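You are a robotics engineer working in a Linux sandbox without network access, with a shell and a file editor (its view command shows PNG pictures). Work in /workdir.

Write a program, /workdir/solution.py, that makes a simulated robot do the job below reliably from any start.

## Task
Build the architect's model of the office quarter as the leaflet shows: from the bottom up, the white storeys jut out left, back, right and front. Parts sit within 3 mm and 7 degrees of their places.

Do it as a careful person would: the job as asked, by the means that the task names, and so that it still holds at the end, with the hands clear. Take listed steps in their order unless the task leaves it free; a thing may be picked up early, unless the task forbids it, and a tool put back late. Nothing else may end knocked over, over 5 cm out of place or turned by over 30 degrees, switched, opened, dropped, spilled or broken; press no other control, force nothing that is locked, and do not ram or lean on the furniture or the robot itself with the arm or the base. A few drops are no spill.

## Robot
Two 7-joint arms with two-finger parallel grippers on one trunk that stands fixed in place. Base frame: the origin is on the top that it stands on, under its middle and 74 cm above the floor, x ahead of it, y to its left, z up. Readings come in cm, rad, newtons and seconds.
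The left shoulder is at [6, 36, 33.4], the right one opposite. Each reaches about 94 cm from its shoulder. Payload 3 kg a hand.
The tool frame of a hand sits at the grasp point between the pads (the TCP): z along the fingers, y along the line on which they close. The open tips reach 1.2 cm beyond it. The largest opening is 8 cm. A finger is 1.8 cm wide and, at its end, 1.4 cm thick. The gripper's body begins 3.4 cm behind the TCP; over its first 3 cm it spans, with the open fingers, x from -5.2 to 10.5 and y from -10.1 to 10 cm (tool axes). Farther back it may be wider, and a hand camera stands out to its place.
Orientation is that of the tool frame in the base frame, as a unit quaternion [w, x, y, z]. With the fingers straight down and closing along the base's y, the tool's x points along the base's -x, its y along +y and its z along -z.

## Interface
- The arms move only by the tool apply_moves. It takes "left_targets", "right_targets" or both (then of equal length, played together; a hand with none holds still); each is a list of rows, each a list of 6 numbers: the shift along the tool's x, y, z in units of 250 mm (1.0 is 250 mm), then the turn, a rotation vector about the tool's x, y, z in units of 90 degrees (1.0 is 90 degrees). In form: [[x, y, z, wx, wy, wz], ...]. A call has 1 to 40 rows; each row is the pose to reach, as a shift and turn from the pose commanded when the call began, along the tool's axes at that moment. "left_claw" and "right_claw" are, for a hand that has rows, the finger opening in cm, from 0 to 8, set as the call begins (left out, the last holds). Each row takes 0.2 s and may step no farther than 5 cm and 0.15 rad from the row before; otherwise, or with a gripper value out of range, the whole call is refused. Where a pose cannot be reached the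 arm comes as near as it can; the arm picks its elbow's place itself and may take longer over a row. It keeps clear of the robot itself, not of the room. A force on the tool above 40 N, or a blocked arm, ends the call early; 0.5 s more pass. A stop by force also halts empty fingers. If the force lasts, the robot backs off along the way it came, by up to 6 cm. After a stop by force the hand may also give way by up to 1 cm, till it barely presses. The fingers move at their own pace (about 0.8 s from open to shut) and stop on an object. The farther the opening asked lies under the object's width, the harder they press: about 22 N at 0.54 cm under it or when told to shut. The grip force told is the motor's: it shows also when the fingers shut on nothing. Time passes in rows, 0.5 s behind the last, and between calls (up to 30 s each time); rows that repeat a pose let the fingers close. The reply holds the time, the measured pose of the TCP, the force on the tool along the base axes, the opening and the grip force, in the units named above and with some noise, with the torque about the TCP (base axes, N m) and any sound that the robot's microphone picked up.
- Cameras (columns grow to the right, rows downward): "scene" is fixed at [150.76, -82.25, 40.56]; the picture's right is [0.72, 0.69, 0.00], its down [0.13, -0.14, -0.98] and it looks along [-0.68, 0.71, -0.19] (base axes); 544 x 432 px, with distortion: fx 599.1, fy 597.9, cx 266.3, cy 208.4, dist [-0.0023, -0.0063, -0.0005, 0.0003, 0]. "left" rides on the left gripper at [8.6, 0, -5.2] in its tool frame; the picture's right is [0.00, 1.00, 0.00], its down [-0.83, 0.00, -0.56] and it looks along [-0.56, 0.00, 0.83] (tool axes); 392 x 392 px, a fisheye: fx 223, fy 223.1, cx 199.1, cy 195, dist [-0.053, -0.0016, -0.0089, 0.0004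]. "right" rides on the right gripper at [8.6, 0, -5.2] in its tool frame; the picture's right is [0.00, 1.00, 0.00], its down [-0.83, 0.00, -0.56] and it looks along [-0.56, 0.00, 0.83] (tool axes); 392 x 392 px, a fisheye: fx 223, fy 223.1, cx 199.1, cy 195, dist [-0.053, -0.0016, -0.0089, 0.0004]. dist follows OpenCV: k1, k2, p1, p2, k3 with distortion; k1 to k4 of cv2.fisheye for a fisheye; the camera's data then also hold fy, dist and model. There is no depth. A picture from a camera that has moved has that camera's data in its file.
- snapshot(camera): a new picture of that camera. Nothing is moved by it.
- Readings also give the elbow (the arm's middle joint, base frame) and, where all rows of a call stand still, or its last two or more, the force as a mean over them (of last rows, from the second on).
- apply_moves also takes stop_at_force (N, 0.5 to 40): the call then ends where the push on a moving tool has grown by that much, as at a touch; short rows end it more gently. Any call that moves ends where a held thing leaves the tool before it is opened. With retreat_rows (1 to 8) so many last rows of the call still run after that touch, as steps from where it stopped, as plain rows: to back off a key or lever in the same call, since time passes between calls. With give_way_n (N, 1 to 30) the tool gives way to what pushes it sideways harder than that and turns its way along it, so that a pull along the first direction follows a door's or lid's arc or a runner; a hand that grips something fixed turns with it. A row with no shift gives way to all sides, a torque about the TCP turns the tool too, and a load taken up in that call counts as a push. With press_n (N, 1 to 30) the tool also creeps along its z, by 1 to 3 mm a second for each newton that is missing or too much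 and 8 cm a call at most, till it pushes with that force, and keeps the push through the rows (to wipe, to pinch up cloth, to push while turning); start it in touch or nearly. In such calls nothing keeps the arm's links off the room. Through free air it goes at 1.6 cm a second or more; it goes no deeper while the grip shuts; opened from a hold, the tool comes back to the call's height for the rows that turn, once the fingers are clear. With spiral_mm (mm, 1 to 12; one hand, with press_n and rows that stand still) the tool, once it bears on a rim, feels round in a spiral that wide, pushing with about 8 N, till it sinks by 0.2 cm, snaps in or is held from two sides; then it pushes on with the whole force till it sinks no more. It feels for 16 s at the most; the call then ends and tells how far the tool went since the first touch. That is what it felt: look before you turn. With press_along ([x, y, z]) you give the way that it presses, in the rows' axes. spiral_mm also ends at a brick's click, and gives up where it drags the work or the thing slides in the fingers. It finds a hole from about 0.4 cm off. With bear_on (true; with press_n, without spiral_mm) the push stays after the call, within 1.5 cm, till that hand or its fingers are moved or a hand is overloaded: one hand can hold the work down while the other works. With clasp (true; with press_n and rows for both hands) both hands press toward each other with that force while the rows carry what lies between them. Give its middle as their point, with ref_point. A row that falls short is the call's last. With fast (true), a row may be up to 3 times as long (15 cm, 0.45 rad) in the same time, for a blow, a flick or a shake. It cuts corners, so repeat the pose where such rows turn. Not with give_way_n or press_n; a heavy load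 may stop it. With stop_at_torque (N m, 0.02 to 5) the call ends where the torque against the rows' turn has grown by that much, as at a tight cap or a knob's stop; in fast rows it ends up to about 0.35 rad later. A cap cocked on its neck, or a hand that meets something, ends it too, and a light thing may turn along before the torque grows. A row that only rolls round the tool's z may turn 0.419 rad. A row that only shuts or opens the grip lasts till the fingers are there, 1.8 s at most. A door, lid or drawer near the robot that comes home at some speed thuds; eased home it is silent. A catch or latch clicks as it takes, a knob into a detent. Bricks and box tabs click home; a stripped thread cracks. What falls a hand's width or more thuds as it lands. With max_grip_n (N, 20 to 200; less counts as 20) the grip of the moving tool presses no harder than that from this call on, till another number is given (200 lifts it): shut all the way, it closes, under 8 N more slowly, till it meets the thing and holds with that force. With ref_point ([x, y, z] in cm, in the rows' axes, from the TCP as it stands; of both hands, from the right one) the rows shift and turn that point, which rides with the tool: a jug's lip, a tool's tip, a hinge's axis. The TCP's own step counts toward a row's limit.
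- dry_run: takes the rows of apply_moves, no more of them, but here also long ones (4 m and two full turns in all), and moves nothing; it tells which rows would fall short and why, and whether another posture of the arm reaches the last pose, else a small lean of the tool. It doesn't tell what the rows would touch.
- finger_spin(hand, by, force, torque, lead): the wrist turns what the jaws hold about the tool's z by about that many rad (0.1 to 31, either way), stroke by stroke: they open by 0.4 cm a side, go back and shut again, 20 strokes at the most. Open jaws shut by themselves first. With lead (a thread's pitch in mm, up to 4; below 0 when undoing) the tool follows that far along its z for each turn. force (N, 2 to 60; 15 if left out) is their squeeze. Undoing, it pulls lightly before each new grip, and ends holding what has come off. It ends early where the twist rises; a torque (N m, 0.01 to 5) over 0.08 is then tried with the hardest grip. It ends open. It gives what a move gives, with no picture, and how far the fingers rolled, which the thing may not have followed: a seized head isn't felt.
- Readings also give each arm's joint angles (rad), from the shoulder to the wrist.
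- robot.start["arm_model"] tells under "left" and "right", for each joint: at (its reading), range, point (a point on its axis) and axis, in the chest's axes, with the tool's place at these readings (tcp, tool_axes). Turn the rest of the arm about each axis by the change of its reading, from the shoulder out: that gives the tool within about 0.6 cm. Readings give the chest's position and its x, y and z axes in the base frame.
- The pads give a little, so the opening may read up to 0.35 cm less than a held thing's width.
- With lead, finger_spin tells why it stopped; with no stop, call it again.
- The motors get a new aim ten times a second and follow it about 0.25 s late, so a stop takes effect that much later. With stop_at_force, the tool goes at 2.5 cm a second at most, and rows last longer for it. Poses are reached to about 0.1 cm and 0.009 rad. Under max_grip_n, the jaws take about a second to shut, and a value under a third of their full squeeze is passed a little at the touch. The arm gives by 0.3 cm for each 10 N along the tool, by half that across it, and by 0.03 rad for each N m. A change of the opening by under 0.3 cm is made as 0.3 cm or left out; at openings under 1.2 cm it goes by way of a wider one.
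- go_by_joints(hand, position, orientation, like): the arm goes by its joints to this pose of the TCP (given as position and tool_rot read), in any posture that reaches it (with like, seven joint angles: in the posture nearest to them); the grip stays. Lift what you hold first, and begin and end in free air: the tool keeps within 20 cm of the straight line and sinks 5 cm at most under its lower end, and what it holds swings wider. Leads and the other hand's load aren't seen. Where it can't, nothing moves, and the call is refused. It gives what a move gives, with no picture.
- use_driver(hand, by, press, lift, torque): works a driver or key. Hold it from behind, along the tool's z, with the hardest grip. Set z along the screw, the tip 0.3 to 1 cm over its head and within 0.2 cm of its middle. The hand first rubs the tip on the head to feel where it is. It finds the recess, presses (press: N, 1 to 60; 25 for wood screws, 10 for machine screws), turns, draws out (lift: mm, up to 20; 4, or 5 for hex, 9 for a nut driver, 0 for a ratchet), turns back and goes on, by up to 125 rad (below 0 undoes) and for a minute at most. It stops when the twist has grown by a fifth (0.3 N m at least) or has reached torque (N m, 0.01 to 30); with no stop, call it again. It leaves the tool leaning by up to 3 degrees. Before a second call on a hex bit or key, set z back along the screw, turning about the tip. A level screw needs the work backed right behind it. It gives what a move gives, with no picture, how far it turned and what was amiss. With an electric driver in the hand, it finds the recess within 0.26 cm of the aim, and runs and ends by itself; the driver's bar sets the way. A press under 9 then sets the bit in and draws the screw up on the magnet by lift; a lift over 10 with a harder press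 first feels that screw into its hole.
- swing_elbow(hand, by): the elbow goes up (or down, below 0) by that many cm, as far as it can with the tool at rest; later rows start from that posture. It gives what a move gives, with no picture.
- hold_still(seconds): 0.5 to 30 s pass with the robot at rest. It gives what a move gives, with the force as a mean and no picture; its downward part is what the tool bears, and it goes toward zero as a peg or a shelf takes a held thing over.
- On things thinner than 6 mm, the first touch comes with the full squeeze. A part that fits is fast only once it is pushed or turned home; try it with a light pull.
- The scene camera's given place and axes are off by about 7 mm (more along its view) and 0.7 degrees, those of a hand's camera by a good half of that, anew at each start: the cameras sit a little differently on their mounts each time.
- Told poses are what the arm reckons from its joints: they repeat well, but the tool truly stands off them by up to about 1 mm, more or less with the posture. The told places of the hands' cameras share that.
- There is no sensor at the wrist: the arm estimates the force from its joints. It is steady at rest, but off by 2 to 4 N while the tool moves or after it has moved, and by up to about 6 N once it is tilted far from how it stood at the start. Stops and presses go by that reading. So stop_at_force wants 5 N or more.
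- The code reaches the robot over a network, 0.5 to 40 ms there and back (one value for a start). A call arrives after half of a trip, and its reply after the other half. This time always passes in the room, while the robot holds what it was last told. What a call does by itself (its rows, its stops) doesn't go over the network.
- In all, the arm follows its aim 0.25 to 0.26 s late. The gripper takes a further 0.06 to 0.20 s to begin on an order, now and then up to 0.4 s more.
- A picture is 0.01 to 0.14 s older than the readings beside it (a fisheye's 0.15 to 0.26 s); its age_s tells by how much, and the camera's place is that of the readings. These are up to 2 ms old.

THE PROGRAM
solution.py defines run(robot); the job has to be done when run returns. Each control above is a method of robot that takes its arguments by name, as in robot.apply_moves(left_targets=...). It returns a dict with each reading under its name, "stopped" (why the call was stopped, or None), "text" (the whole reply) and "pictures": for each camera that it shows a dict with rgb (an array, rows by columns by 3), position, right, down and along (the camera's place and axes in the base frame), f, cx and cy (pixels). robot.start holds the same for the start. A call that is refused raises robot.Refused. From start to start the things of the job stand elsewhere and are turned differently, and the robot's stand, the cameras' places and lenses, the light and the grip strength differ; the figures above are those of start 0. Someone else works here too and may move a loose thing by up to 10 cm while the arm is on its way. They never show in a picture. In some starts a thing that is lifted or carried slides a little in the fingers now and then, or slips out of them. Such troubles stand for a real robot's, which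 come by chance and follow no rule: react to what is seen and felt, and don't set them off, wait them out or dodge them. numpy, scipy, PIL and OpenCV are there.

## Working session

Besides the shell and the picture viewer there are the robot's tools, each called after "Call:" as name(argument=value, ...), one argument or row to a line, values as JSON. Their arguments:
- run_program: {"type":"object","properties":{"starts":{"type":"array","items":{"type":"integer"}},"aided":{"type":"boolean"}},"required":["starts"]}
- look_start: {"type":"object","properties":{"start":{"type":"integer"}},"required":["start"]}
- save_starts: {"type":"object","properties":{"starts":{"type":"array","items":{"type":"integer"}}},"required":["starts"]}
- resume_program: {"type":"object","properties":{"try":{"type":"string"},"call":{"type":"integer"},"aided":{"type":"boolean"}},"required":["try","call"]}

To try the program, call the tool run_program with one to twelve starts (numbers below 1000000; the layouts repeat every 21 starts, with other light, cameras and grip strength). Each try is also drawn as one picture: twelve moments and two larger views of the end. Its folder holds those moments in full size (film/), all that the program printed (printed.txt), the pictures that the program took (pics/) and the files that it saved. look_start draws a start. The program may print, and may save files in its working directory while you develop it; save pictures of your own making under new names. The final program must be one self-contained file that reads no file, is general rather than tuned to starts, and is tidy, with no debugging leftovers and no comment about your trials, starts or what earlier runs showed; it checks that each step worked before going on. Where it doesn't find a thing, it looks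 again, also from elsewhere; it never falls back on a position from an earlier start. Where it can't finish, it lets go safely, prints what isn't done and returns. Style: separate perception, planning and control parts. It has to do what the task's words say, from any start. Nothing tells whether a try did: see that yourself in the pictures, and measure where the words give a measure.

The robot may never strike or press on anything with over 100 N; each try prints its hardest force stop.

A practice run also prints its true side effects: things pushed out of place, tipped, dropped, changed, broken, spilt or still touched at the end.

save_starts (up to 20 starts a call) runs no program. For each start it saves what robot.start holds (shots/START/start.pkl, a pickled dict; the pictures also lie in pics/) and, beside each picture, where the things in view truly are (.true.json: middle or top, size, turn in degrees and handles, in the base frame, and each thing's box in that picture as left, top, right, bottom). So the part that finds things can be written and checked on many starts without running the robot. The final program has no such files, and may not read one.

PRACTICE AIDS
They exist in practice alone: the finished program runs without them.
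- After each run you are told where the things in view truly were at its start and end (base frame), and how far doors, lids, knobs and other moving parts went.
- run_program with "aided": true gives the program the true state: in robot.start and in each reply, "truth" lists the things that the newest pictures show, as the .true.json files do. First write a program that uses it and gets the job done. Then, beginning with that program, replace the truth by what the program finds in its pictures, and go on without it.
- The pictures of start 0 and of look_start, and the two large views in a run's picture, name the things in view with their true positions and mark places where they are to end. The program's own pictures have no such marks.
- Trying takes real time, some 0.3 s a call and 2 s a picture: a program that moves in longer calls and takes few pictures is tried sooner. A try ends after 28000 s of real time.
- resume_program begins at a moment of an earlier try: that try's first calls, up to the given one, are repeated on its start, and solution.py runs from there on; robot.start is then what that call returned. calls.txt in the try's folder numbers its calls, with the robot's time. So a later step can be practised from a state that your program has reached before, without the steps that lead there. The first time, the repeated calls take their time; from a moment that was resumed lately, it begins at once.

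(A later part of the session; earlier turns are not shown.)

Call:
run_program(
  starts=[0,1,2,3,4,5,6,7,8,9,10,11],
  aided=true,
)

```text
start 0: the program ran to its end; ended at 1192 s after 532 calls; force stops 0; side effects: none; picture: runs/011_start0/film.png
truly, at the start (base frame, cm): site plinth middle [49.0, 12.8, 2.2], turned 90.0 degrees; lobby block middle [65.9, -5.8, 2.4], turned 25.0 degrees; jutting storey middle [65.5, -18.4, 2.5], turned 90.0 degrees; jutting storey middle [57.3, -16.1, 2.5], turned -7.0 degrees; jutting storey middle [57.0, -7.1, 2.5], turned 90.0 degrees; jutting storey middle [49.2, -18.4, 2.5], turned 93.0 degrees; roof garden middle [48.7, -7.2, 2.1], turned 82.0 degrees; tower top middle [36.8, -15.0, 1.9], turned -68.0 degrees; spire middle [69.9, 3.8, 2.8], turned -36.0 degrees; wing floor middle [67.2, 45.2, 2.3], turned -16.0 degrees; wing floor middle [57.0, 47.2, 2.3], turned 115.0 degrees; solar roof middle [49.0, 43.3, 1.7], turned 95.0 degrees; round hall middle [65.8, 33.5, 2.4], turned 160.0 degrees; dome middle [57.1, 30.5, 2.4], turned 161.0 degrees; footbridge middle [42.2, 39.7, 2.6], turned 76.0 degrees; model tree middle [55.5, -24.6, 2.5], turned -163.0 degrees
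truly, at the end (base frame, cm): site plinth middle [49.0, 12.8, 2.2], turned 90.0 degrees; lobby block middle [45.6, 6.8, 4.2], turned 90.0 degrees; jutting storey middle [45.7, 8.2, 11.3], turned 90.0 degrees; jutting storey middle [45.6, 5.6, 6.5], turned -90.0 degrees; jutting storey middle [44.3, 6.9, 8.9], turned -180.0 degrees; jutting storey middle [47.0, 6.9, 13.6], turned 0.0 degrees; roof garden middle [45.7, 6.8, 15.6], turned 0.0 degrees; tower top middle [45.8, 6.9, 17.3], turned -90.0 degrees; spire middle [45.8, 6.9, 20.4], turned -43.0 degrees; wing floor middle [43.1, 19.6, 6.1], turned -90.0 degrees; wing floor middle [43.1, 19.6, 4.1], turned 90.0 degrees; solar roof middle [43.1, 19.6, 7.5], turned -90.0 degrees; round hall middle [54.5, 20.6, 4.2], turned 138.0 degrees; dome middle [54.5, 20.5, 6.4], turned 136.0 degrees; footbridge middle [54.0, 12.8, 3.3], turned -90.0 degrees; model tree middle [48.7, 19.7, 4.1], turned 1.0 degrees
tree 2: the tree is not where it was.
tree 3: the tree 3 cannot be seated as it is held.
lobby block: the lobby block cannot be seated as it is held.
While recovering: a part had to be left where it was.
The model is built.
3371 s, 532 calls, 152 pictures

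start 1: the program ran to its end; ended at 1032 s after 471 calls; force stops 0; side effects: none; picture: runs/011_start1/film.png
truly, at the start (base frame, cm): site plinth middle [49.0, 12.8, 2.2], turned 90.0 degrees; lobby block middle [64.4, -4.2, 2.4], turned 91.0 degrees; jutting storey middle [67.1, -18.4, 2.5], turned -136.0 degrees; jutting storey middle [57.5, -18.5, 2.5], turned -90.0 degrees; jutting storey middle [57.0, -7.1, 2.5], turned 90.0 degrees; jutting storey middle [48.7, -16.5, 2.5], turned -158.0 degrees; roof garden middle [47.0, -8.3, 2.1], turned -107.0 degrees; tower top middle [33.6, -15.7, 1.2], turned 158.0 degrees; spire middle [60.9, 4.8, 3.7], turned 81.0 degrees; wing floor middle [65.7, 45.8, 2.3], turned -99.0 degrees; wing floor middle [57.3, 43.3, 2.3], turned 86.0 degrees; solar roof middle [48.1, 47.5, 1.7], turned 63.0 degrees; round hall middle [65.0, 32.3, 2.4], turned 90.0 degrees; dome middle [70.9, 10.3, 2.1], turned -72.0 degrees; footbridge middle [40.9, 31.6, 2.6], turned 33.0 degrees; model tree middle [61.6, 8.5, 2.1], turned 133.0 degrees
truly, at the end (base frame, cm): site plinth middle [49.0, 12.8, 2.2], turned 90.0 degrees; lobby block middle [45.5, 6.8, 4.2], turned 90.0 degrees; jutting storey middle [45.5, 5.5, 6.5], turned -90.0 degrees; jutting storey middle [46.8, 6.7, 13.6], turned 0.0 degrees; jutting storey middle [44.2, 6.7, 8.9], turned 180.0 degrees; jutting storey middle [45.6, 8.0, 11.3], turned 90.0 degrees; roof garden middle [45.6, 6.7, 15.6], turned -90.0 degrees; tower top middle [45.6, 6.7, 17.3], turned 180.0 degrees; spire middle [45.6, 6.7, 20.4], turned -131.0 degrees; wing floor middle [43.1, 19.6, 6.1], turned 90.0 degrees; wing floor middle [43.1, 19.6, 4.1], turned -90.0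 degrees; solar roof middle [43.1, 19.6, 7.5], turned -90.0 degrees; round hall middle [54.5, 20.6, 4.2], turned 91.0 degrees; dome middle [54.6, 20.6, 6.4], turned -74.0 degrees; footbridge middle [54.0, 12.8, 3.3], turned -90.0 degrees; model tree middle [56.4, 7.0, 4.1], turned -45.0 degrees
The model is built.
3084 s, 471 calls, 130 pictures

start 2: the program ran to its end; ended at 1322 s after 600 calls; force stops 0; side effects: none; picture: runs/011_start2/film.png
truly, at the start (base frame, cm): site plinth middle [48.7, 13.2, 2.2], turned 91.0 degrees; lobby block middle [65.4, -6.5, 2.4], turned 96.0 degrees; jutting storey middle [65.8, -17.7, 2.5], turned 91.0 degrees; jutting storey middle [57.8, -17.9, 2.5], turned -89.0 degrees; jutting storey middle [57.1, -6.5, 2.5], turned 91.0 degrees; jutting storey middle [49.5, -18.0, 2.5], turned 94.0 degrees; roof garden middle [48.8, -6.8, 2.1], turned 83.0 degrees; tower top middle [40.2, -9.1, 2.1], turned 62.0 degrees; spire middle [60.8, 15.9, 3.7], turned -178.0 degrees; wing floor middle [69.0, 50.8, 2.1], turned 84.0 degrees; wing floor middle [56.4, 43.9, 2.3], turned 87.0 degrees; solar roof middle [48.1, 43.7, 1.7], turned 96.0 degrees; round hall middle [68.1, 34.1, 2.4], turned -91.0 degrees; dome middle [54.3, 30.3, 2.4], turned -38.0 degrees; footbridge middle [38.8, 40.2, 2.6], turned 128.0 degrees; model tree middle [62.2, 2.8, 2.3], turned -77.0 degrees
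truly, at the end (base frame, cm): site plinth middle [48.8, 13.3, 2.2], turned 92.0 degrees; lobby block middle [45.6, 7.2, 4.2], turned -178.0 degrees; jutting storey middle [45.6, 8.5, 11.3], turned 92.0 degrees; jutting storey middle [45.7, 5.9, 6.5], turned -88.0 degrees; jutting storey middle [44.3, 7.1, 8.9], turned -178.0 degrees; jutting storey middle [46.9, 7.3, 13.6], turned 2.0 degrees; roof garden middle [45.7, 7.3, 15.6], turned 92.0 degrees; tower top middle [45.6, 7.3, 17.3], turned 2.0 degrees; spire middle [45.7, 7.3, 20.4], turned 144.0 degrees; wing floor middle [42.7, 19.9, 6.1], turned -88.0 degrees; wing floor middle [42.6, 19.9, 4.1], turned -88.0 degrees; solar roof middle [42.7, 19.9, 7.5], turned -88.0 degrees; round hall middle [54.1, 21.3, 4.2], turned -149.0 degrees; dome middle [54.1, 21.3, 6.4], turned 1.0 degrees; footbridge middle [53.8, 13.5, 3.3], turned 92.0 degrees; model tree middle [52.6, 3.5, 4.1], turned 137.0 degrees
tree 2: the right arm did not get through: the arm fell short.
tree 2: it does not sit right.
tree 3: it does not sit right.
tower top: the tower top slipped out of the fingers.
The model is built.
3865 s, 600 calls, 166 pictures

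start 3: the program ran to its end; ended at 1883 s after 800 calls; force stops 2, the hardest at 40 N; side effects: none; picture: runs/011_start3/film.png
truly, at the start (base frame, cm): site plinth middle [49.4, 12.7, 2.2], turned 90.0 degrees; lobby block middle [65.8, -7.2, 2.4], turned 95.0 degrees; jutting storey middle [66.0, -18.4, 2.5], turned 90.0 degrees; jutting storey middle [58.0, -18.5, 2.5], turned -90.0 degrees; jutting storey middle [57.5, -7.1, 2.5], turned 90.0 degrees; jutting storey middle [49.8, -18.5, 2.5], turned 93.0 degrees; roof garden middle [49.9, -5.3, 2.1], turned -17.0 degrees; tower top middle [39.7, -4.5, 2.1], turned -157.0 degrees; spire middle [68.4, 22.1, 3.7], turned 168.0 degrees; wing floor middle [60.1, 47.9, 2.3], turned -58.0 degrees; wing floor middle [52.9, 36.9, 2.3], turned 4.0 degrees; solar roof middle [49.6, 49.9, 1.6], turned -77.0 degrees; round hall middle [65.3, 32.3, 2.4], turned 90.0 degrees; dome middle [57.4, 29.8, 2.4], turned 102.0 degrees; footbridge middle [39.3, 41.6, 2.6], turned 98.0 degrees; model tree middle [64.6, -1.1, 2.0], turned 54.0 degrees
truly, at the end (base frame, cm): site plinth middle [49.3, 12.7, 2.2], turned 90.0 degrees; lobby block middle [65.8, -7.2, 2.4], turned 95.0 degrees; jutting storey middle [66.0, -18.4, 2.5], turned 90.0 degrees; jutting storey middle [58.0, -18.5, 2.5], turned -90.0 degrees; jutting storey middle [57.5, -7.1, 2.5], turned 90.0 degrees; jutting storey middle [49.8, -18.5, 2.5], turned 93.0 degrees; roof garden middle [49.9, -5.3, 2.1], turned -17.0 degrees; tower top middle [39.7, -4.5, 2.1], turned -157.0 degrees; spire middle [68.4, 22.1, 3.7], turned 168.0 degrees; wing floor middle [43.4, 19.4, 4.1], turned -90.0 degrees; wing floor middle [43.4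, 19.4, 6.1], turned -90.0 degrees; solar roof middle [43.4, 19.4, 7.5], turned 90.0 degrees; round hall middle [54.9, 20.5, 4.2], turned 81.0 degrees; dome middle [57.4, 29.8, 2.4], turned 102.0 degrees; footbridge middle [54.4, 12.7, 3.3], turned -90.0 degrees; model tree middle [52.7, 2.7, 4.1], turned -45.0 degrees
round hall: the round hall cannot be seated as it is held.
While recovering: a part had to be left where it was.
tree 3: it does not sit right.
tree 4: the hand met something on its way to the tree.
tree 4: the hand met something on its way to the tree.
tree 4: the hand met something on its way to the tree.
tree 4: the hand met something on its way to the tree.
tree 4: the hand met something on its way to the tree.
tree 4: the hand met something on its way to the tree.
 "solution.py", line 2004, in travel
    stopped = self.play(arm, tools + (tools[-1:] or [arm.tool]) * 2, opening)
  File "solution.py", line 1991, in play
    stopped = self.command("apply_moves", **{f"{arm.side}_targets": rows.tolist()}, **options)
  File "solution.py", line 1973, in command
    reply = getattr(self.robot, name)(**arguments)
  File "solution.py", line 2560, in f
    if DBG['calls'] > 800 or time.time() - DBG['t0'] > 6300: raise RuntimeError('debug limit')
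                                                             ^^^^^^^^^^^^^^^^^^^^^^^^^^^^^^^^^
RuntimeError: debug limit

4435 s, 801 calls, 277 pictures

start 4: the program ran to its end; ended at 1607 s after 693 calls; force stops 0; side effects: none; picture: runs/011_start4/film.png
truly, at the start (base frame, cm): site plinth middle [47.4, 16.1, 2.2], turned 89.0 degrees; lobby block middle [66.4, -3.1, 2.4], turned 174.0 degrees; jutting storey middle [63.4, -15.4, 2.5], turned 89.0 degrees; jutting storey middle [55.4, -15.4, 2.5], turned -91.0 degrees; jutting storey middle [55.1, -4.0, 2.5], turned 89.0 degrees; jutting storey middle [47.1, -15.1, 2.5], turned 92.0 degrees; roof garden middle [47.3, -6.6, 2.1], turned 0.0 degrees; tower top middle [40.1, -12.1, 2.1], turned 60.0 degrees; spire middle [67.1, 13.3, 3.7], turned -156.0 degrees; wing floor middle [65.1, 44.1, 2.3], turned 177.0 degrees; wing floor middle [56.3, 46.4, 2.3], turned 85.0 degrees; solar roof middle [47.4, 45.1, 1.7], turned 45.0 degrees; round hall middle [63.8, 35.3, 2.4], turned 89.0 degrees; dome middle [55.3, 35.5, 2.4], turned 89.0 degrees; footbridge middle [38.0, 36.7, 2.2], turned -6.0 degrees; model tree middle [67.1, 8.2, 2.0], turned 169.0 degrees
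truly, at the end (base frame, cm): site plinth middle [47.5, 16.1, 2.2], turned 89.0 degrees; lobby block middle [43.9, 10.2, 4.2], turned 179.0 degrees; jutting storey middle [42.6, 10.3, 8.9], turned 179.0 degrees; jutting storey middle [43.9, 8.9, 6.5], turned -91.0 degrees; jutting storey middle [45.2, 10.2, 13.6], turned -1.0 degrees; jutting storey middle [44.0, 11.5, 11.3], turned 89.0 degrees; roof garden middle [43.9, 10.2, 15.6], turned -1.0 degrees; tower top middle [44.0, 10.2, 17.3], turned 89.0 degrees; spire middle [44.0, 10.3, 20.4], turned -179.0 degrees; wing floor middle [41.6, 23.0, 4.1], turned 89.0 degrees; wing floor middle [41.7, 23.0, 6.1], turned -91.0 degrees; solar roof middle [41.6, 22.9, 7.5], turned -91.0 degrees; round hall middle [53.1, 23.7, 4.2], turned 93.0 degrees; dome middle [55.3, 35.5, 2.4], turned 89.0 degrees; footbridge middle [52.5, 16.0, 3.3], turned -91.0 degrees; model tree middle [54.7, 10.2, 4.1], turned -116.0 degrees
round hall: the round hall cannot be seated as it is held.
While recovering: a part had to be left where it was.
tree 2: the tree 2 cannot be seated as it is held.
tree 2: there is no room for the hand at the tree.
tree 4: the tree did not stay where it was put.
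Not done: round hall, dome.
4041 s, 693 calls, 224 pictures

start 5: the program ran to its end; ended at 612 s after 245 calls; force stops 0; side effects: none; picture: runs/011_start5/film.png
truly, at the start (base frame, cm): site plinth middle [48.4, 12.1, 2.2], turned 89.0 degrees; lobby block middle [69.8, 4.7, 2.1], turned 94.0 degrees; jutting storey middle [64.9, -17.0, 2.5], turned -81.0 degrees; jutting storey middle [56.3, -19.1, 2.5], turned 118.0 degrees; jutting storey middle [56.2, -7.9, 2.5], turned 89.0 degrees; jutting storey middle [48.3, -19.1, 2.5], turned 92.0 degrees; roof garden middle [47.9, -7.9, 2.1], turned 81.0 degrees; tower top middle [41.0, -20.0, 2.1], turned -90.0 degrees; spire middle [69.6, 22.1, 2.8], turned -43.0 degrees; wing floor middle [65.2, 42.4, 2.3], turned 92.0 degrees; wing floor middle [57.5, 50.1, 2.1], turned 78.0 degrees; solar roof middle [48.7, 42.6, 1.7], turned 94.0 degrees; round hall middle [67.2, 28.2, 2.4], turned -103.0 degrees; dome middle [50.3, 33.7, 2.4], turned 9.0 degrees; footbridge middle [40.3, 35.0, 2.6], turned 50.0 degrees; model tree middle [67.4, -1.9, 2.0], turned 102.0 degrees
truly, at the end (base frame, cm): site plinth middle [48.4, 12.1, 2.2], turned 89.0 degrees; lobby block middle [69.8, 4.7, 2.1], turned 94.0 degrees; jutting storey middle [64.9, -17.0, 2.5], turned -81.0 degrees; jutting storey middle [56.3, -19.1, 2.5], turned 118.0 degrees; jutting storey middle [56.2, -7.9, 2.5], turned 89.0 degrees; jutting storey middle [48.3, -19.1, 2.5], turned 92.0 degrees; roof garden middle [47.9, -7.9, 2.1], turned 81.0 degrees; tower top middle [41.0, -20.0, 2.1], turned -90.0 degrees; spire middle [69.6, 22.1, 2.8], turned -43.0 degrees; wing floor middle [42.5, 19.0, 4.1], turned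 89.0 degrees; wing floor middle [42.5, 19.0, 6.1], turned -91.0 degrees; solar roof middle [42.6, 19.0, 7.5], turned -91.0 degrees; round hall middle [54.0, 19.8, 4.2], turned -168.0 degrees; dome middle [54.1, 19.8, 6.4], turned -5.0 degrees; footbridge middle [53.4, 12.0, 3.3], turned -91.0 degrees; model tree middle [67.4, -1.9, 2.1], turned 102.0 degrees
e right hand has no clear way back.
tree 2: the right hand has no clear way back.
tree 2: the right hand has no clear way back.
tree 2: the right hand has no clear way back.
tree 2: the right hand has no clear way back.
tree 2: the right hand has no clear way back.
tree 2: the right hand has no clear way back.
tree 2: the right hand has no clear way back.
tree 2: the right hand has no clear way back.
tree 2: the right hand has no clear way back.
tree 2: the right hand has no clear way back.
tree 2: the right hand has no clear way back.
tree 3: the right hand has no clear way back.
tree 3: the right hand has no clear way back.
tree 3: the right hand has no clear way back.
tree 3: the right hand has no clear way back.
tree 3: the right hand has no clear way back.
tree 3: the right hand has no clear way back.
tree 3: the right hand has no clear way back.
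tree 3: the right hand has no clear way back.
tree 3: the right hand has no clear way back.
tree 3: the right hand has no clear way back.
tree 3: the right hand has no clear way back.
tree 3: the right hand has no clear way back.
tree 4: the right hand has no clear way back.
tree 4: the right hand has no clear way back.
tree 4: the right hand has no clear way back.
tree 4: the right hand has no clear way back.
tree 4: the right hand has no clear way back.
tree 4: the right hand has no clear way back.
tree 4: the right hand has no clear way back.
tree 4: the right hand has no clear way back.
tree 4: the right hand has no clear way back.
tree 4: the right hand has no clear way back.
tree 4: the right hand has no clear way back.
tree 4: the right hand has no clear way back.
lobby block: the right hand has no clear way back.
lobby block: the right hand has no clear way back.
lobby block: the right hand has no clear way back.
lobby block: the right hand has no clear way back.
lobby block: the right hand has no clear way back.
lobby block: the right hand has no clear way back.
lobby block: the right hand has no clear way back.
lobby block: the right hand has no clear way back.
lobby block: the right hand has no clear way back.
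lobby block: the right hand has no clear way back.
lobby block: the right hand has no clear way back.
lobby block: the right hand has no clear way back.
Stopped: the right hand has no clear way back.
Not done: tree 2, tree 3, tree 4, lobby block, storey jutting left, storey jutting back, storey jutting right, storey jutting front, roof garden, tower top, spire.
2929 s, 245 calls, 79 pictures

start 6: the program ran to its end; ended at 1302 s after 598 calls; force stops 0; side effects: none; picture: runs/011_start6/film.png
truly, at the start (base frame, cm): site plinth middle [49.0, 12.8, 2.2], turned 90.0 degrees; lobby block middle [67.9, -10.4, 2.4], turned -3.0 degrees; jutting storey middle [65.5, -18.4, 2.5], turned 90.0 degrees; jutting storey middle [57.5, -18.5, 2.5], turned -90.0 degrees; jutting storey middle [57.0, -7.1, 2.5], turned 90.0 degrees; jutting storey middle [49.2, -18.4, 2.5], turned 93.0 degrees; roof garden middle [48.7, -7.2, 2.1], turned 82.0 degrees; tower top middle [42.5, -8.0, 2.1], turned -78.0 degrees; spire middle [63.2, 13.6, 3.7], turned 176.0 degrees; wing floor middle [66.9, 50.1, 2.2], turned 138.0 degrees; wing floor middle [56.6, 44.6, 2.3], turned 100.0 degrees; solar roof middle [49.0, 43.3, 1.7], turned 95.0 degrees; round hall middle [70.9, 36.7, 2.0], turned -145.0 degrees; dome middle [56.5, 32.3, 2.4], turned 90.0 degrees; footbridge middle [42.0, 42.0, 2.6], turned -63.0 degrees; model tree middle [70.4, 17.8, 2.5], turned 82.0 degrees
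truly, at the end (base frame, cm): site plinth middle [49.0, 12.8, 2.2], turned 90.0 degrees; lobby block middle [45.6, 6.8, 4.2], turned 0.0 degrees; jutting storey middle [46.9, 6.9, 13.6], turned 0.0 degrees; jutting storey middle [45.6, 5.6, 6.5], turned -90.0 degrees; jutting storey middle [45.7, 8.2, 11.3], turned 90.0 degrees; jutting storey middle [44.3, 6.8, 8.9], turned 180.0 degrees; roof garden middle [45.6, 6.9, 15.6], turned 90.0 degrees; tower top middle [45.6, 6.9, 17.3], turned 0.0 degrees; spire middle [45.6, 6.8, 20.4], turned 122.0 degrees; wing floor middle [43.1, 19.6, 6.1], turned 90.0 degrees; wing floor middle [43.1, 19.6, 4.1], turned 90.0 degrees; solar roof middle [43.1, 19.6, 7.5], turned -90.0 degrees; round hall middle [54.6, 20.6, 4.2], turned -161.0 degrees; dome middle [56.5, 32.3, 2.4], turned 90.0 degrees; footbridge middle [54.1, 12.8, 3.3], turned -90.0 degrees; model tree middle [48.6, 19.8, 4.1], turned -74.0 degrees
round hall: the round hall cannot be seated as it is held.
While recovering: a part had to be left where it was.
Not done: round hall, dome.
3520 s, 598 calls, 190 pictures

start 7: the program ran to its end; ended at 1213 s after 559 calls; force stops 0; side effects: none; picture: runs/011_start7/film.png
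truly, at the start (base frame, cm): site plinth middle [49.0, 12.8, 2.2], turned 90.0 degrees; lobby block middle [65.3, -7.2, 2.4], turned 95.0 degrees; jutting storey middle [65.5, -18.4, 2.5], turned 90.0 degrees; jutting storey middle [57.5, -18.5, 2.5], turned -90.0 degrees; jutting storey middle [57.0, -7.1, 2.5], turned 90.0 degrees; jutting storey middle [48.9, -22.2, 2.5], turned -124.0 degrees; roof garden middle [47.6, -12.7, 2.1], turned 133.0 degrees; tower top middle [33.7, -14.7, 1.2], turned 12.0 degrees; spire middle [71.9, 7.3, 0.6], turned -103.0 degrees; wing floor middle [65.5, 43.3, 2.3], turned 93.0 degrees; wing floor middle [57.3, 43.3, 2.3], turned 86.0 degrees; solar roof middle [48.0, 49.7, 1.7], turned -117.0 degrees; round hall middle [70.5, 25.5, 2.1], turned 120.0 degrees; dome middle [70.6, 12.7, 2.1], turned 174.0 degrees; footbridge middle [39.6, 35.7, 2.6], turned -18.0 degrees; model tree middle [68.0, 17.3, 2.3], turned 132.0 degrees
truly, at the end (base frame, cm): site plinth middle [49.0, 12.9, 2.2], turned 90.0 degrees; lobby block middle [45.5, 7.0, 4.2], turned -179.0 degrees; jutting storey middle [45.6, 8.3, 11.3], turned 90.0 degrees; jutting storey middle [46.9, 7.0, 13.6], turned 0.0 degrees; jutting storey middle [44.3, 7.0, 8.9], turned -180.0 degrees; jutting storey middle [45.5, 5.7, 6.5], turned -90.0 degrees; roof garden middle [45.6, 7.0, 15.6], turned -180.0 degrees; tower top middle [45.6, 7.0, 17.3], turned 0.0 degrees; spire middle [45.6, 7.0, 20.4], turned 30.0 degrees; wing floor middle [43.0, 19.8, 6.1], turned 90.0 degrees; wing floor middle [43.0, 19.8, 4.1], turned -90.0 degrees; solar roof middle [43.0, 19.8, 7.5], turned 90.0 degrees; round hall middle [54.5, 20.7, 4.2], turned 77.0 degrees; dome middle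 [54.5, 20.7, 6.4], turned -170.0 degrees; footbridge middle [54.0, 12.9, 3.3], turned -90.0 degrees; model tree middle [52.3, 3.0, 4.1], turned -75.0 degrees
tree 4: it does not sit right.
The model is built.
3547 s, 559 calls, 149 pictures

start 8: the program ran to its end; ended at 1457 s after 664 calls; force stops 0; side effects: none; picture: runs/011_start8/film.png
truly, at the start (base frame, cm): site plinth middle [44.1, 18.5, 2.2], turned 91.0 degrees; lobby block middle [64.5, 4.0, 2.4], turned 168.0 degrees; jutting storey middle [61.1, -12.4, 2.5], turned 91.0 degrees; jutting storey middle [53.1, -12.6, 2.5], turned -89.0 degrees; jutting storey middle [52.5, -1.2, 2.5], turned 91.0 degrees; jutting storey middle [43.7, -15.1, 2.5], turned -10.0 degrees; roof garden middle [44.2, -1.5, 2.1], turned 83.0 degrees; tower top middle [35.0, -16.6, 2.1], turned 73.0 degrees; spire middle [60.6, 48.6, 3.7], turned 169.0 degrees; wing floor middle [58.3, 55.5, 2.3], turned -93.0 degrees; wing floor middle [51.9, 49.1, 2.3], turned 87.0 degrees; solar roof middle [43.6, 49.0, 1.7], turned 96.0 degrees; round hall middle [60.3, 43.1, 2.4], turned 33.0 degrees; dome middle [47.9, 38.0, 2.4], turned -2.0 degrees; footbridge middle [29.2, 37.0, 1.0], turned 89.0 degrees; model tree middle [57.0, 12.5, 2.1], turned 173.0 degrees
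truly, at the end (base frame, cm): site plinth middle [44.1, 18.5, 2.2], turned 91.0 degrees; lobby block middle [40.8, 12.5, 4.2], turned -89.0 degrees; jutting storey middle [40.8, 13.8, 11.3], turned 91.0 degrees; jutting storey middle [40.8, 11.2, 6.5], turned -89.0 degrees; jutting storey middle [39.5, 12.5, 8.9], turned -179.0 degrees; jutting storey middle [42.1, 12.6, 13.6], turned 1.0 degrees; roof garden middle [40.8, 12.5, 15.6], turned 91.0 degrees; tower top middle [40.8, 12.5, 17.3], turned -89.0 degrees; spire middle [40.8, 12.5, 20.4], turned 134.0 degrees; wing floor middle [38.1, 25.2, 6.1], turned -89.0 degrees; wing floor middle [38.1, 25.2, 4.1], turned 91.0 degrees; solar roof middle [38.1, 25.2, 7.5], turned -89.0 degrees; round hall middle [49.5, 26.4, 4.2], turned -21.0 degrees; dome middle [47.9, 38.0, 2.4], turned -2.0 degrees; footbridge middle [49.1, 18.6, 3.3], turned 91.0 degrees; model tree middle [51.6, 12.9, 4.1], turned -138.0 degrees
round hall: the round hall cannot be seated as it is held.
While recovering: a part had to be left where it was.
lobby block: the right arm did not get through: the arm fell short.
Not done: round hall, dome.
3934 s, 664 calls, 203 pictures

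start 9: the program ran to its end; ended at 1226 s after 556 calls; force stops 0; side effects: none; picture: runs/011_start9/film.png
truly, at the start (base frame, cm): site plinth middle [49.2, 8.1, 2.2], turned 88.0 degrees; lobby block middle [67.6, -13.4, 2.4], turned 179.0 degrees; jutting storey middle [64.4, -23.8, 2.5], turned 88.0 degrees; jutting storey middle [56.5, -22.3, 2.5], turned 71.0 degrees; jutting storey middle [56.4, -12.1, 2.5], turned 88.0 degrees; jutting storey middle [48.2, -23.1, 2.5], turned 91.0 degrees; roof garden middle [48.1, -11.9, 2.1], turned 80.0 degrees; tower top middle [38.7, -11.3, 2.1], turned 150.0 degrees; spire middle [63.0, 5.7, 3.7], turned 40.0 degrees; wing floor middle [67.0, 41.8, 2.3], turned -63.0 degrees; wing floor middle [58.7, 38.2, 2.3], turned 84.0 degrees; solar roof middle [51.7, 38.5, 1.7], turned -89.0 degrees; round hall middle [66.0, 26.9, 2.4], turned 88.0 degrees; dome middle [58.5, 26.5, 2.4], turned -155.0 degrees; footbridge middle [40.7, 30.8, 2.6], turned -65.0 degrees; model tree middle [73.7, -0.9, 1.1], turned 90.0 degrees
truly, at the end (base frame, cm): site plinth middle [49.1, 8.2, 2.2], turned 87.0 degrees; lobby block middle [45.3, 2.4, 4.2], turned -93.0 degrees; jutting storey middle [45.2, 1.1, 6.5], turned -93.0 degrees; jutting storey middle [45.4, 3.7, 11.3], turned 87.0 degrees; jutting storey middle [44.0, 2.5, 8.9], turned 177.0 degrees; jutting storey middle [46.6, 2.4, 13.6], turned -3.0 degrees; roof garden middle [45.3, 2.5, 15.6], turned -3.0 degrees; tower top middle [45.4, 2.4, 17.3], turned 177.0 degrees; spire middle [45.4, 2.4, 20.4], turned 1.0 degrees; wing floor middle [43.5, 15.3, 4.1], turned -93.0 degrees; wing floor middle [43.5, 15.2, 6.1], turned -93.0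 degrees; solar roof middle [43.5, 15.2, 7.5], turned -93.0 degrees; round hall middle [55.0, 15.7, 4.2], turned 70.0 degrees; dome middle [55.0, 15.7, 6.4], turned 179.0 degrees; footbridge middle [54.0, 7.9, 3.3], turned -93.0 degrees; model tree middle [51.9, -1.9, 4.1], turned -29.0 degrees
tree 3: it does not sit right.
lobby block: the lobby block cannot be seated as it is held.
While recovering: a part had to be left where it was.
Not done: tree 4.
3368 s, 556 calls, 176 pictures

start 10: the program ran to its end; ended at 1146 s after 521 calls; force stops 0; side effects: none; picture: runs/011_start10/film.png
truly, at the start (base frame, cm): site plinth middle [47.6, 9.3, 2.2], turned -3.0 degrees; lobby block middle [69.4, -7.4, 2.4], turned -115.0 degrees; jutting storey middle [65.5, -18.3, 2.5], turned 90.0 degrees; jutting storey middle [57.5, -18.4, 2.5], turned -90.0 degrees; jutting storey middle [58.6, -7.4, 2.5], turned 96.0 degrees; jutting storey middle [49.2, -18.2, 2.5], turned 93.0 degrees; roof garden middle [48.7, -7.0, 2.1], turned 82.0 degrees; tower top middle [36.3, -10.9, 1.8], turned 139.0 degrees; spire middle [61.1, 2.7, 2.2], turned 55.0 degrees; wing floor middle [66.3, 41.3, 2.3], turned -161.0 degrees; wing floor middle [57.6, 43.4, 2.3], turned 86.0 degrees; solar roof middle [47.4, 45.9, 1.7], turned -163.0 degrees; round hall middle [65.2, 32.4, 2.4], turned 90.0 degrees; dome middle [51.7, 27.9, 2.4], turned 124.0 degrees; footbridge middle [39.2, 30.2, 2.6], turned -44.0 degrees; model tree middle [68.2, -0.4, 2.0], turned 131.0 degrees
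truly, at the end (base frame, cm): site plinth middle [47.6, 9.3, 2.2], turned -3.0 degrees; lobby block middle [41.8, 13.1, 4.2], turned 177.0 degrees; jutting storey middle [41.8, 11.8, 13.6], turned -93.0 degrees; jutting storey middle [43.1, 13.0, 11.3], turned -3.0 degrees; jutting storey middle [40.5, 13.2, 6.5], turned 177.0 degrees; jutting storey middle [41.9, 14.4, 8.9], turned 87.0 degrees; roof garden middle [41.9, 13.1, 15.6], turned 87.0 degrees; tower top middle [41.9, 13.0, 17.3], turned 177.0 degrees; spire middle [42.0, 13.0, 20.4], turned -21.0 degrees; wing floor middle [54.8, 14.8, 4.1], turned 177.0 degrees; wing floor middle [54.7, 14.9, 6.1], turned -3.0 degrees; solar roof middle [54.7, 14.9, 7.5], turned 177.0 degrees; round hall middle [55.2, 3.3, 4.2], turned 41.0 degrees; dome middle [55.2, 3.3, 6.4], turned 128.0 degrees; footbridge middle [47.4, 4.3, 3.3], turned 177.0 degrees; model tree middle [41.5, 2.2, 4.1], turned -108.0 degrees
The model is built.
3412 s, 521 calls, 154 pictures

start 11: the program ran to its end; ended at 1219 s after 536 calls; force stops 0; side effects: none; picture: runs/011_start11/film.png
truly, at the start (base frame, cm): site plinth middle [49.0, 12.8, 2.2], turned 90.0 degrees; lobby block middle [65.3, -7.2, 2.4], turned 95.0 degrees; jutting storey middle [65.5, -18.4, 2.5], turned 90.0 degrees; jutting storey middle [57.5, -18.5, 2.5], turned -90.0 degrees; jutting storey middle [57.0, -7.1, 2.5], turned 90.0 degrees; jutting storey middle [49.2, -18.4, 2.5], turned 93.0 degrees; roof garden middle [48.7, -7.2, 2.1], turned 82.0 degrees; tower top middle [37.0, -18.2, 2.0], turned 132.0 degrees; spire middle [70.2, 11.0, 2.8], turned -16.0 degrees; wing floor middle [70.0, 45.6, 2.2], turned 73.0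 degrees; wing floor middle [57.3, 43.3, 2.3], turned 86.0 degrees; solar roof middle [47.6, 40.3, 1.7], turned -105.0 degrees; round hall middle [65.0, 32.3, 2.4], turned 90.0 degrees; dome middle [56.5, 32.3, 2.4], turned 90.0 degrees; footbridge middle [38.7, 38.7, 2.6], turned 85.0 degrees; model tree middle [62.4, 6.1, 2.0], turned -140.0 degrees
truly, at the end (base frame, cm): site plinth middle [49.0, 12.8, 2.2], turned 90.0 degrees; lobby block middle [45.6, 6.8, 4.2], turned 180.0 degrees; jutting storey middle [45.6, 8.1, 11.3], turned 90.0 degrees; jutting storey middle [45.6, 5.5, 6.5], turned -90.0 degrees; jutting storey middle [44.3, 6.8, 8.9], turned 180.0 degrees; jutting storey middle [46.9, 6.8, 13.6], turned 0.0 degrees; roof garden middle [45.6, 6.8, 15.6], turned 90.0 degrees; tower top middle [45.7, 6.7, 17.3], turned 180.0 degrees; spire middle [45.7, 6.7, 20.4], turned -25.0 degrees; wing floor middle [43.1, 19.6, 6.1], turned -90.0 degrees; wing floor middle [43.1, 19.6, 4.1], turned -90.0 degrees; solar roof middle [43.0, 19.6, 7.5], turned 90.0 degrees; round hall middle [54.5, 20.6, 4.2], turned 79.0 degrees; dome middle [54.6, 20.6, 6.4], turned 79.0 degrees; footbridge middle [54.0, 12.8, 3.3], turned -90.0 degrees; model tree middle [62.4, 6.1, 2.1], turned -140.0 degrees
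Not done: tree 4.
3345 s, 536 calls, 168 pictures
```

```bash
cd /workdir && wc -l src/* && cat dev/sum.sh && for i in 3 4 6 8; do echo "== $i"; bash dev/sum.sh runs/011_start$i | cut -c1-220 | head -40; done
```

```text
   192 src/1_geometry.py
   388 src/2_kit.py
   746 src/3_perception.py
   584 src/4_planning.py
   141 src/5_control.py
   485 src/6_job.py
  2536 total
#!/bin/bash
# sum.sh LOGDIR : plans that are not plain, and troubles
grep -E "TROUBLE|RESCUE|FAKE|INSPECT|route|PLAN|Error|stands_home False|plinth False|meet (left|right)" $1/log.txt | awk '!(/PLAN/ && /seats True/ && $(NF-3)<5)' | grep -v "the job ends" | awk '!(/meet/ && m++%2)' | cut -c1-${2:-140}
== 3
[585 c87 p37] PLAN none 0.3s
[586 c87 p37] PLAN none 0.3s
[590 c87 p37] RESCUE tree False 2.4s
[1004 c146 p50] TROUBLE the round hall cannot be seated as it is held None
[1004 c146 p50] PLAN none 0.0s
[1124 c166 p57] PLAN none 0.0s
[1312 c206 p75] PLAN none 0.0s
[1433 c240 p90] PLAN none 0.0s
[1556 c272 p105] PLAN none 0.0s
[1707 c288 p108] PLAN tree cost 10.0 seats True 6.4s
      meet left c1.8 tcp [ 53.82 -12.    15.  ] lean 48 yaw -82 w0.5 o2.3 hold [-0.33  0.    0.95] 
[1882 c320 p116] PLAN none 0.8s
[1883 c320 p116] PLAN tree cost 10.5 seats False 0.7s
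[1883 c320 p116] PLAN tree cost 10.5 seats False 5.3s
[1977 c338 p120] PLAN tree cost 10.1 seats True 1.9s
      meet left c2.2 tcp [ 53.82 -12.    15.  ] lean 48 yaw -82 w0.5 o2.3 hold [-0.33  0.    0.95] 
[2144 c370 p128] INSPECT tree 2
[2192 c380 p131] PLAN none 0.3s
[2194 c380 p131] PLAN tree cost 11.9 seats False 0.9s
[2194 c380 p131] PLAN tree cost 11.9 seats False 4.3s
[2281 c397 p135] PLAN tree cost 9.8 seats True 2.0s
      meet left c1.9 tcp [ 53.82 -12.    15.  ] lean 48 yaw -82 w0.5 o2.3 hold [-0.78  0.    0.95] 
[2441 c428 p143] INSPECT tree 3
[2755 c478 p159] PLAN none 0.4s
[2758 c478 p159] PLAN none 0.4s
[2762 c478 p159] PLAN tree cost 9.6 seats False 3.1s
[2762 c478 p159] PLAN tree cost 9.6 seats False 8.4s
[2813 c486 p161] TROUBLE the hand met something on its way to the tree [62.7  18.94  2.1 ]
[3006 c519 p175] PLAN none 0.2s
[3009 c519 p175] PLAN none 0.8s
[3015 c519 p175] PLAN tree cost 10.0 seats False 4.0s
[3015 c519 p175] PLAN tree cost 10.0 seats False 8.9s
[3073 c529 p177] TROUBLE the hand met something on its way to the tree [62.64 18.89  2.08]
[3319 c574 p194] PLAN none 0.3s
[3322 c574 p194] PLAN none 0.7s
[3326 c574 p194] PLAN tree cost 10.0 seats False 3.6s
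[3326 c574 p194] PLAN tree cost 10.0 seats False 8.9s
[3386 c583 p196] TROUBLE the hand met something on its way to the tree [62.72 18.96  2.13]
[3557 c618 p210] PLAN none 0.3s
[3560 c618 p210] PLAN none 1.1s
== 4
[1148 c163 p64] RESCUE tree False 6.0s
[1568 c217 p76] TROUBLE the round hall cannot be seated as it is held None
[1568 c217 p76] PLAN none 0.0s
[1673 c235 p83] PLAN none 0.0s
[1823 c275 p101] PLAN none 0.0s
[1922 c307 p116] PLAN none 0.0s
[2085 c349 p134] PLAN none 0.0s
[2089 c349 p134] PLAN footbridge cost 7.5 seats True 3.2s
[2202 c363 p137] PLAN tree cost 10.9 seats True 8.5s
      meet left c2.2 tcp [ 51.96 -12.    15.  ] lean 62 yaw 102 w0.5 o2.3 hold [0.68 0.   0.56] 
[2431 c399 p146] PLAN tree cost 10.1 seats True 4.0s
[2529 c412 p149] TROUBLE the tree 2 cannot be seated as it is held None
[2530 c412 p149] PLAN tree cost 5.4 seats False 0.0s
[2587 c419 p151] PLAN tree cost 9.3 seats True 4.5s
[2605 c424 p153] TROUBLE there is no room for the hand at the tree None
[2607 c424 p153] PLAN tree cost 10.1 seats True 1.8s
      meet left c2.0 tcp [ 51.96 -12.    15.  ] lean 55 yaw 100 w0.5 o2.3 hold [0.32 0.   0.86] 
[2764 c456 p161] INSPECT tree 2
[2817 c466 p164] PLAN tree cost 12.4 seats True 3.1s
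      meet left c4.6 tcp [ 51.96 -12.    15.  ] lean 48 yaw -82 w0.5 o2.3 hold [-0.78  0.    0.95] 
[2985 c498 p172] PLAN tree cost 14.4 seats False 3.5s
[2985 c498 p172] PLAN tree cost 14.4 seats False 6.1s
[3078 c516 p176] TROUBLE the tree did not stay where it was put [64.51 37.84  2.21]
[3150 c531 p183] PLAN tree cost 10.0 seats True 1.6s
      meet left c2.0 tcp [ 51.96 -12.    15.  ] lean 48 yaw -82 w0.5 o2.3 hold [-0.33  0.    0.95] 
[3340 c563 p191] INSPECT tree 4
== 6
[876 c117 p46] PLAN tree cost 13.1 seats False 2.3s
[876 c117 p46] RESCUE tree True 4.8s
[1418 c197 p64] TROUBLE the round hall cannot be seated as it is held None
[1418 c197 p64] PLAN none 0.0s
[1479 c208 p68] PLAN none 0.0s
[1679 c255 p89] PLAN none 0.0s
[1826 c295 p107] PLAN none 0.0s
[1932 c329 p122] PLAN none 0.0s
[2260 c384 p136] PLAN tree cost 9.5 seats True 2.5s
      meet left c1.6 tcp [ 53.53 -12.    15.  ] lean 48 yaw -82 w0.5 o2.3 hold [-0.33  0.    0.95] 
[2433 c415 p144] PLAN tree cost 11.7 seats True 3.2s
      meet left c3.8 tcp [ 53.53 -12.    15.  ] lean 48 yaw -82 w0.5 o2.3 hold [-0.78  0.    0.95] 
[2616 c451 p153] INSPECT tree 4
[3477 c588 p187] INSPECT tree 4
== 8
[795 c113 p47] PLAN footbridge cost 14.0 seats False 0.4s
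[795 c113 p47] RESCUE footbridge True 1.3s
[886 c126 p50] PLAN wing floor cost 5.3 seats True 5.3s
[977 c139 p53] PLAN wing floor cost 6.1 seats True 2.4s
[1063 c152 p56] PLAN solar roof cost 5.1 seats True 2.3s
[1243 c179 p62] TROUBLE the round hall cannot be seated as it is held None
[1243 c179 p62] PLAN none 0.0s
[1360 c199 p69] PLAN none 0.0s
[1533 c239 p87] PLAN none 0.0s
[1640 c273 p102] PLAN none 0.0s
[1749 c306 p117] PLAN none 0.0s
[1759 c306 p117] PLAN footbridge cost 16.4 seats True 8.2s
      meet left c5.1 tcp [48.61  0.   32.  ] lean 62 yaw -78 w7.2 o8.0 hold [ 0.   -0.89  1.98] 
[2119 c355 p128] INSPECT tree 1
[2160 c363 p131] PLAN tree cost 9.5 seats True 3.6s
      meet left c1.6 tcp [ 48.61 -12.    15.  ] lean 48 yaw -82 w0.5 o2.3 hold [-0.33  0.    0.95] 
[2341 c395 p139] PLAN tree cost 5.1 seats False 2.0s
[2341 c395 p139] PLAN tree cost 5.1 seats False 7.2s
[2432 c413 p143] PLAN tree cost 9.5 seats True 1.8s
      meet right c1.8 tcp [ 48.61 -12.    15.  ] lean 48 yaw 82 w0.5 o2.3 hold [-0.33  0.    0.95] 
[2636 c445 p151] PLAN tree cost 13.9 seats False 5.6s
[2636 c445 p151] PLAN tree cost 13.9 seats False 8.1s
[2706 c461 p155] PLAN tree cost 11.3 seats True 3.8s
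      meet left c2.3 tcp [ 48.61 -12.    15.  ] lean 55 yaw 100 w0.5 o2.3 hold [0.32 0.   0.86] 
[3129 c529 p167] TROUBLE the right arm did not get through: the arm fell short [40.5  12.34 10.33]
```

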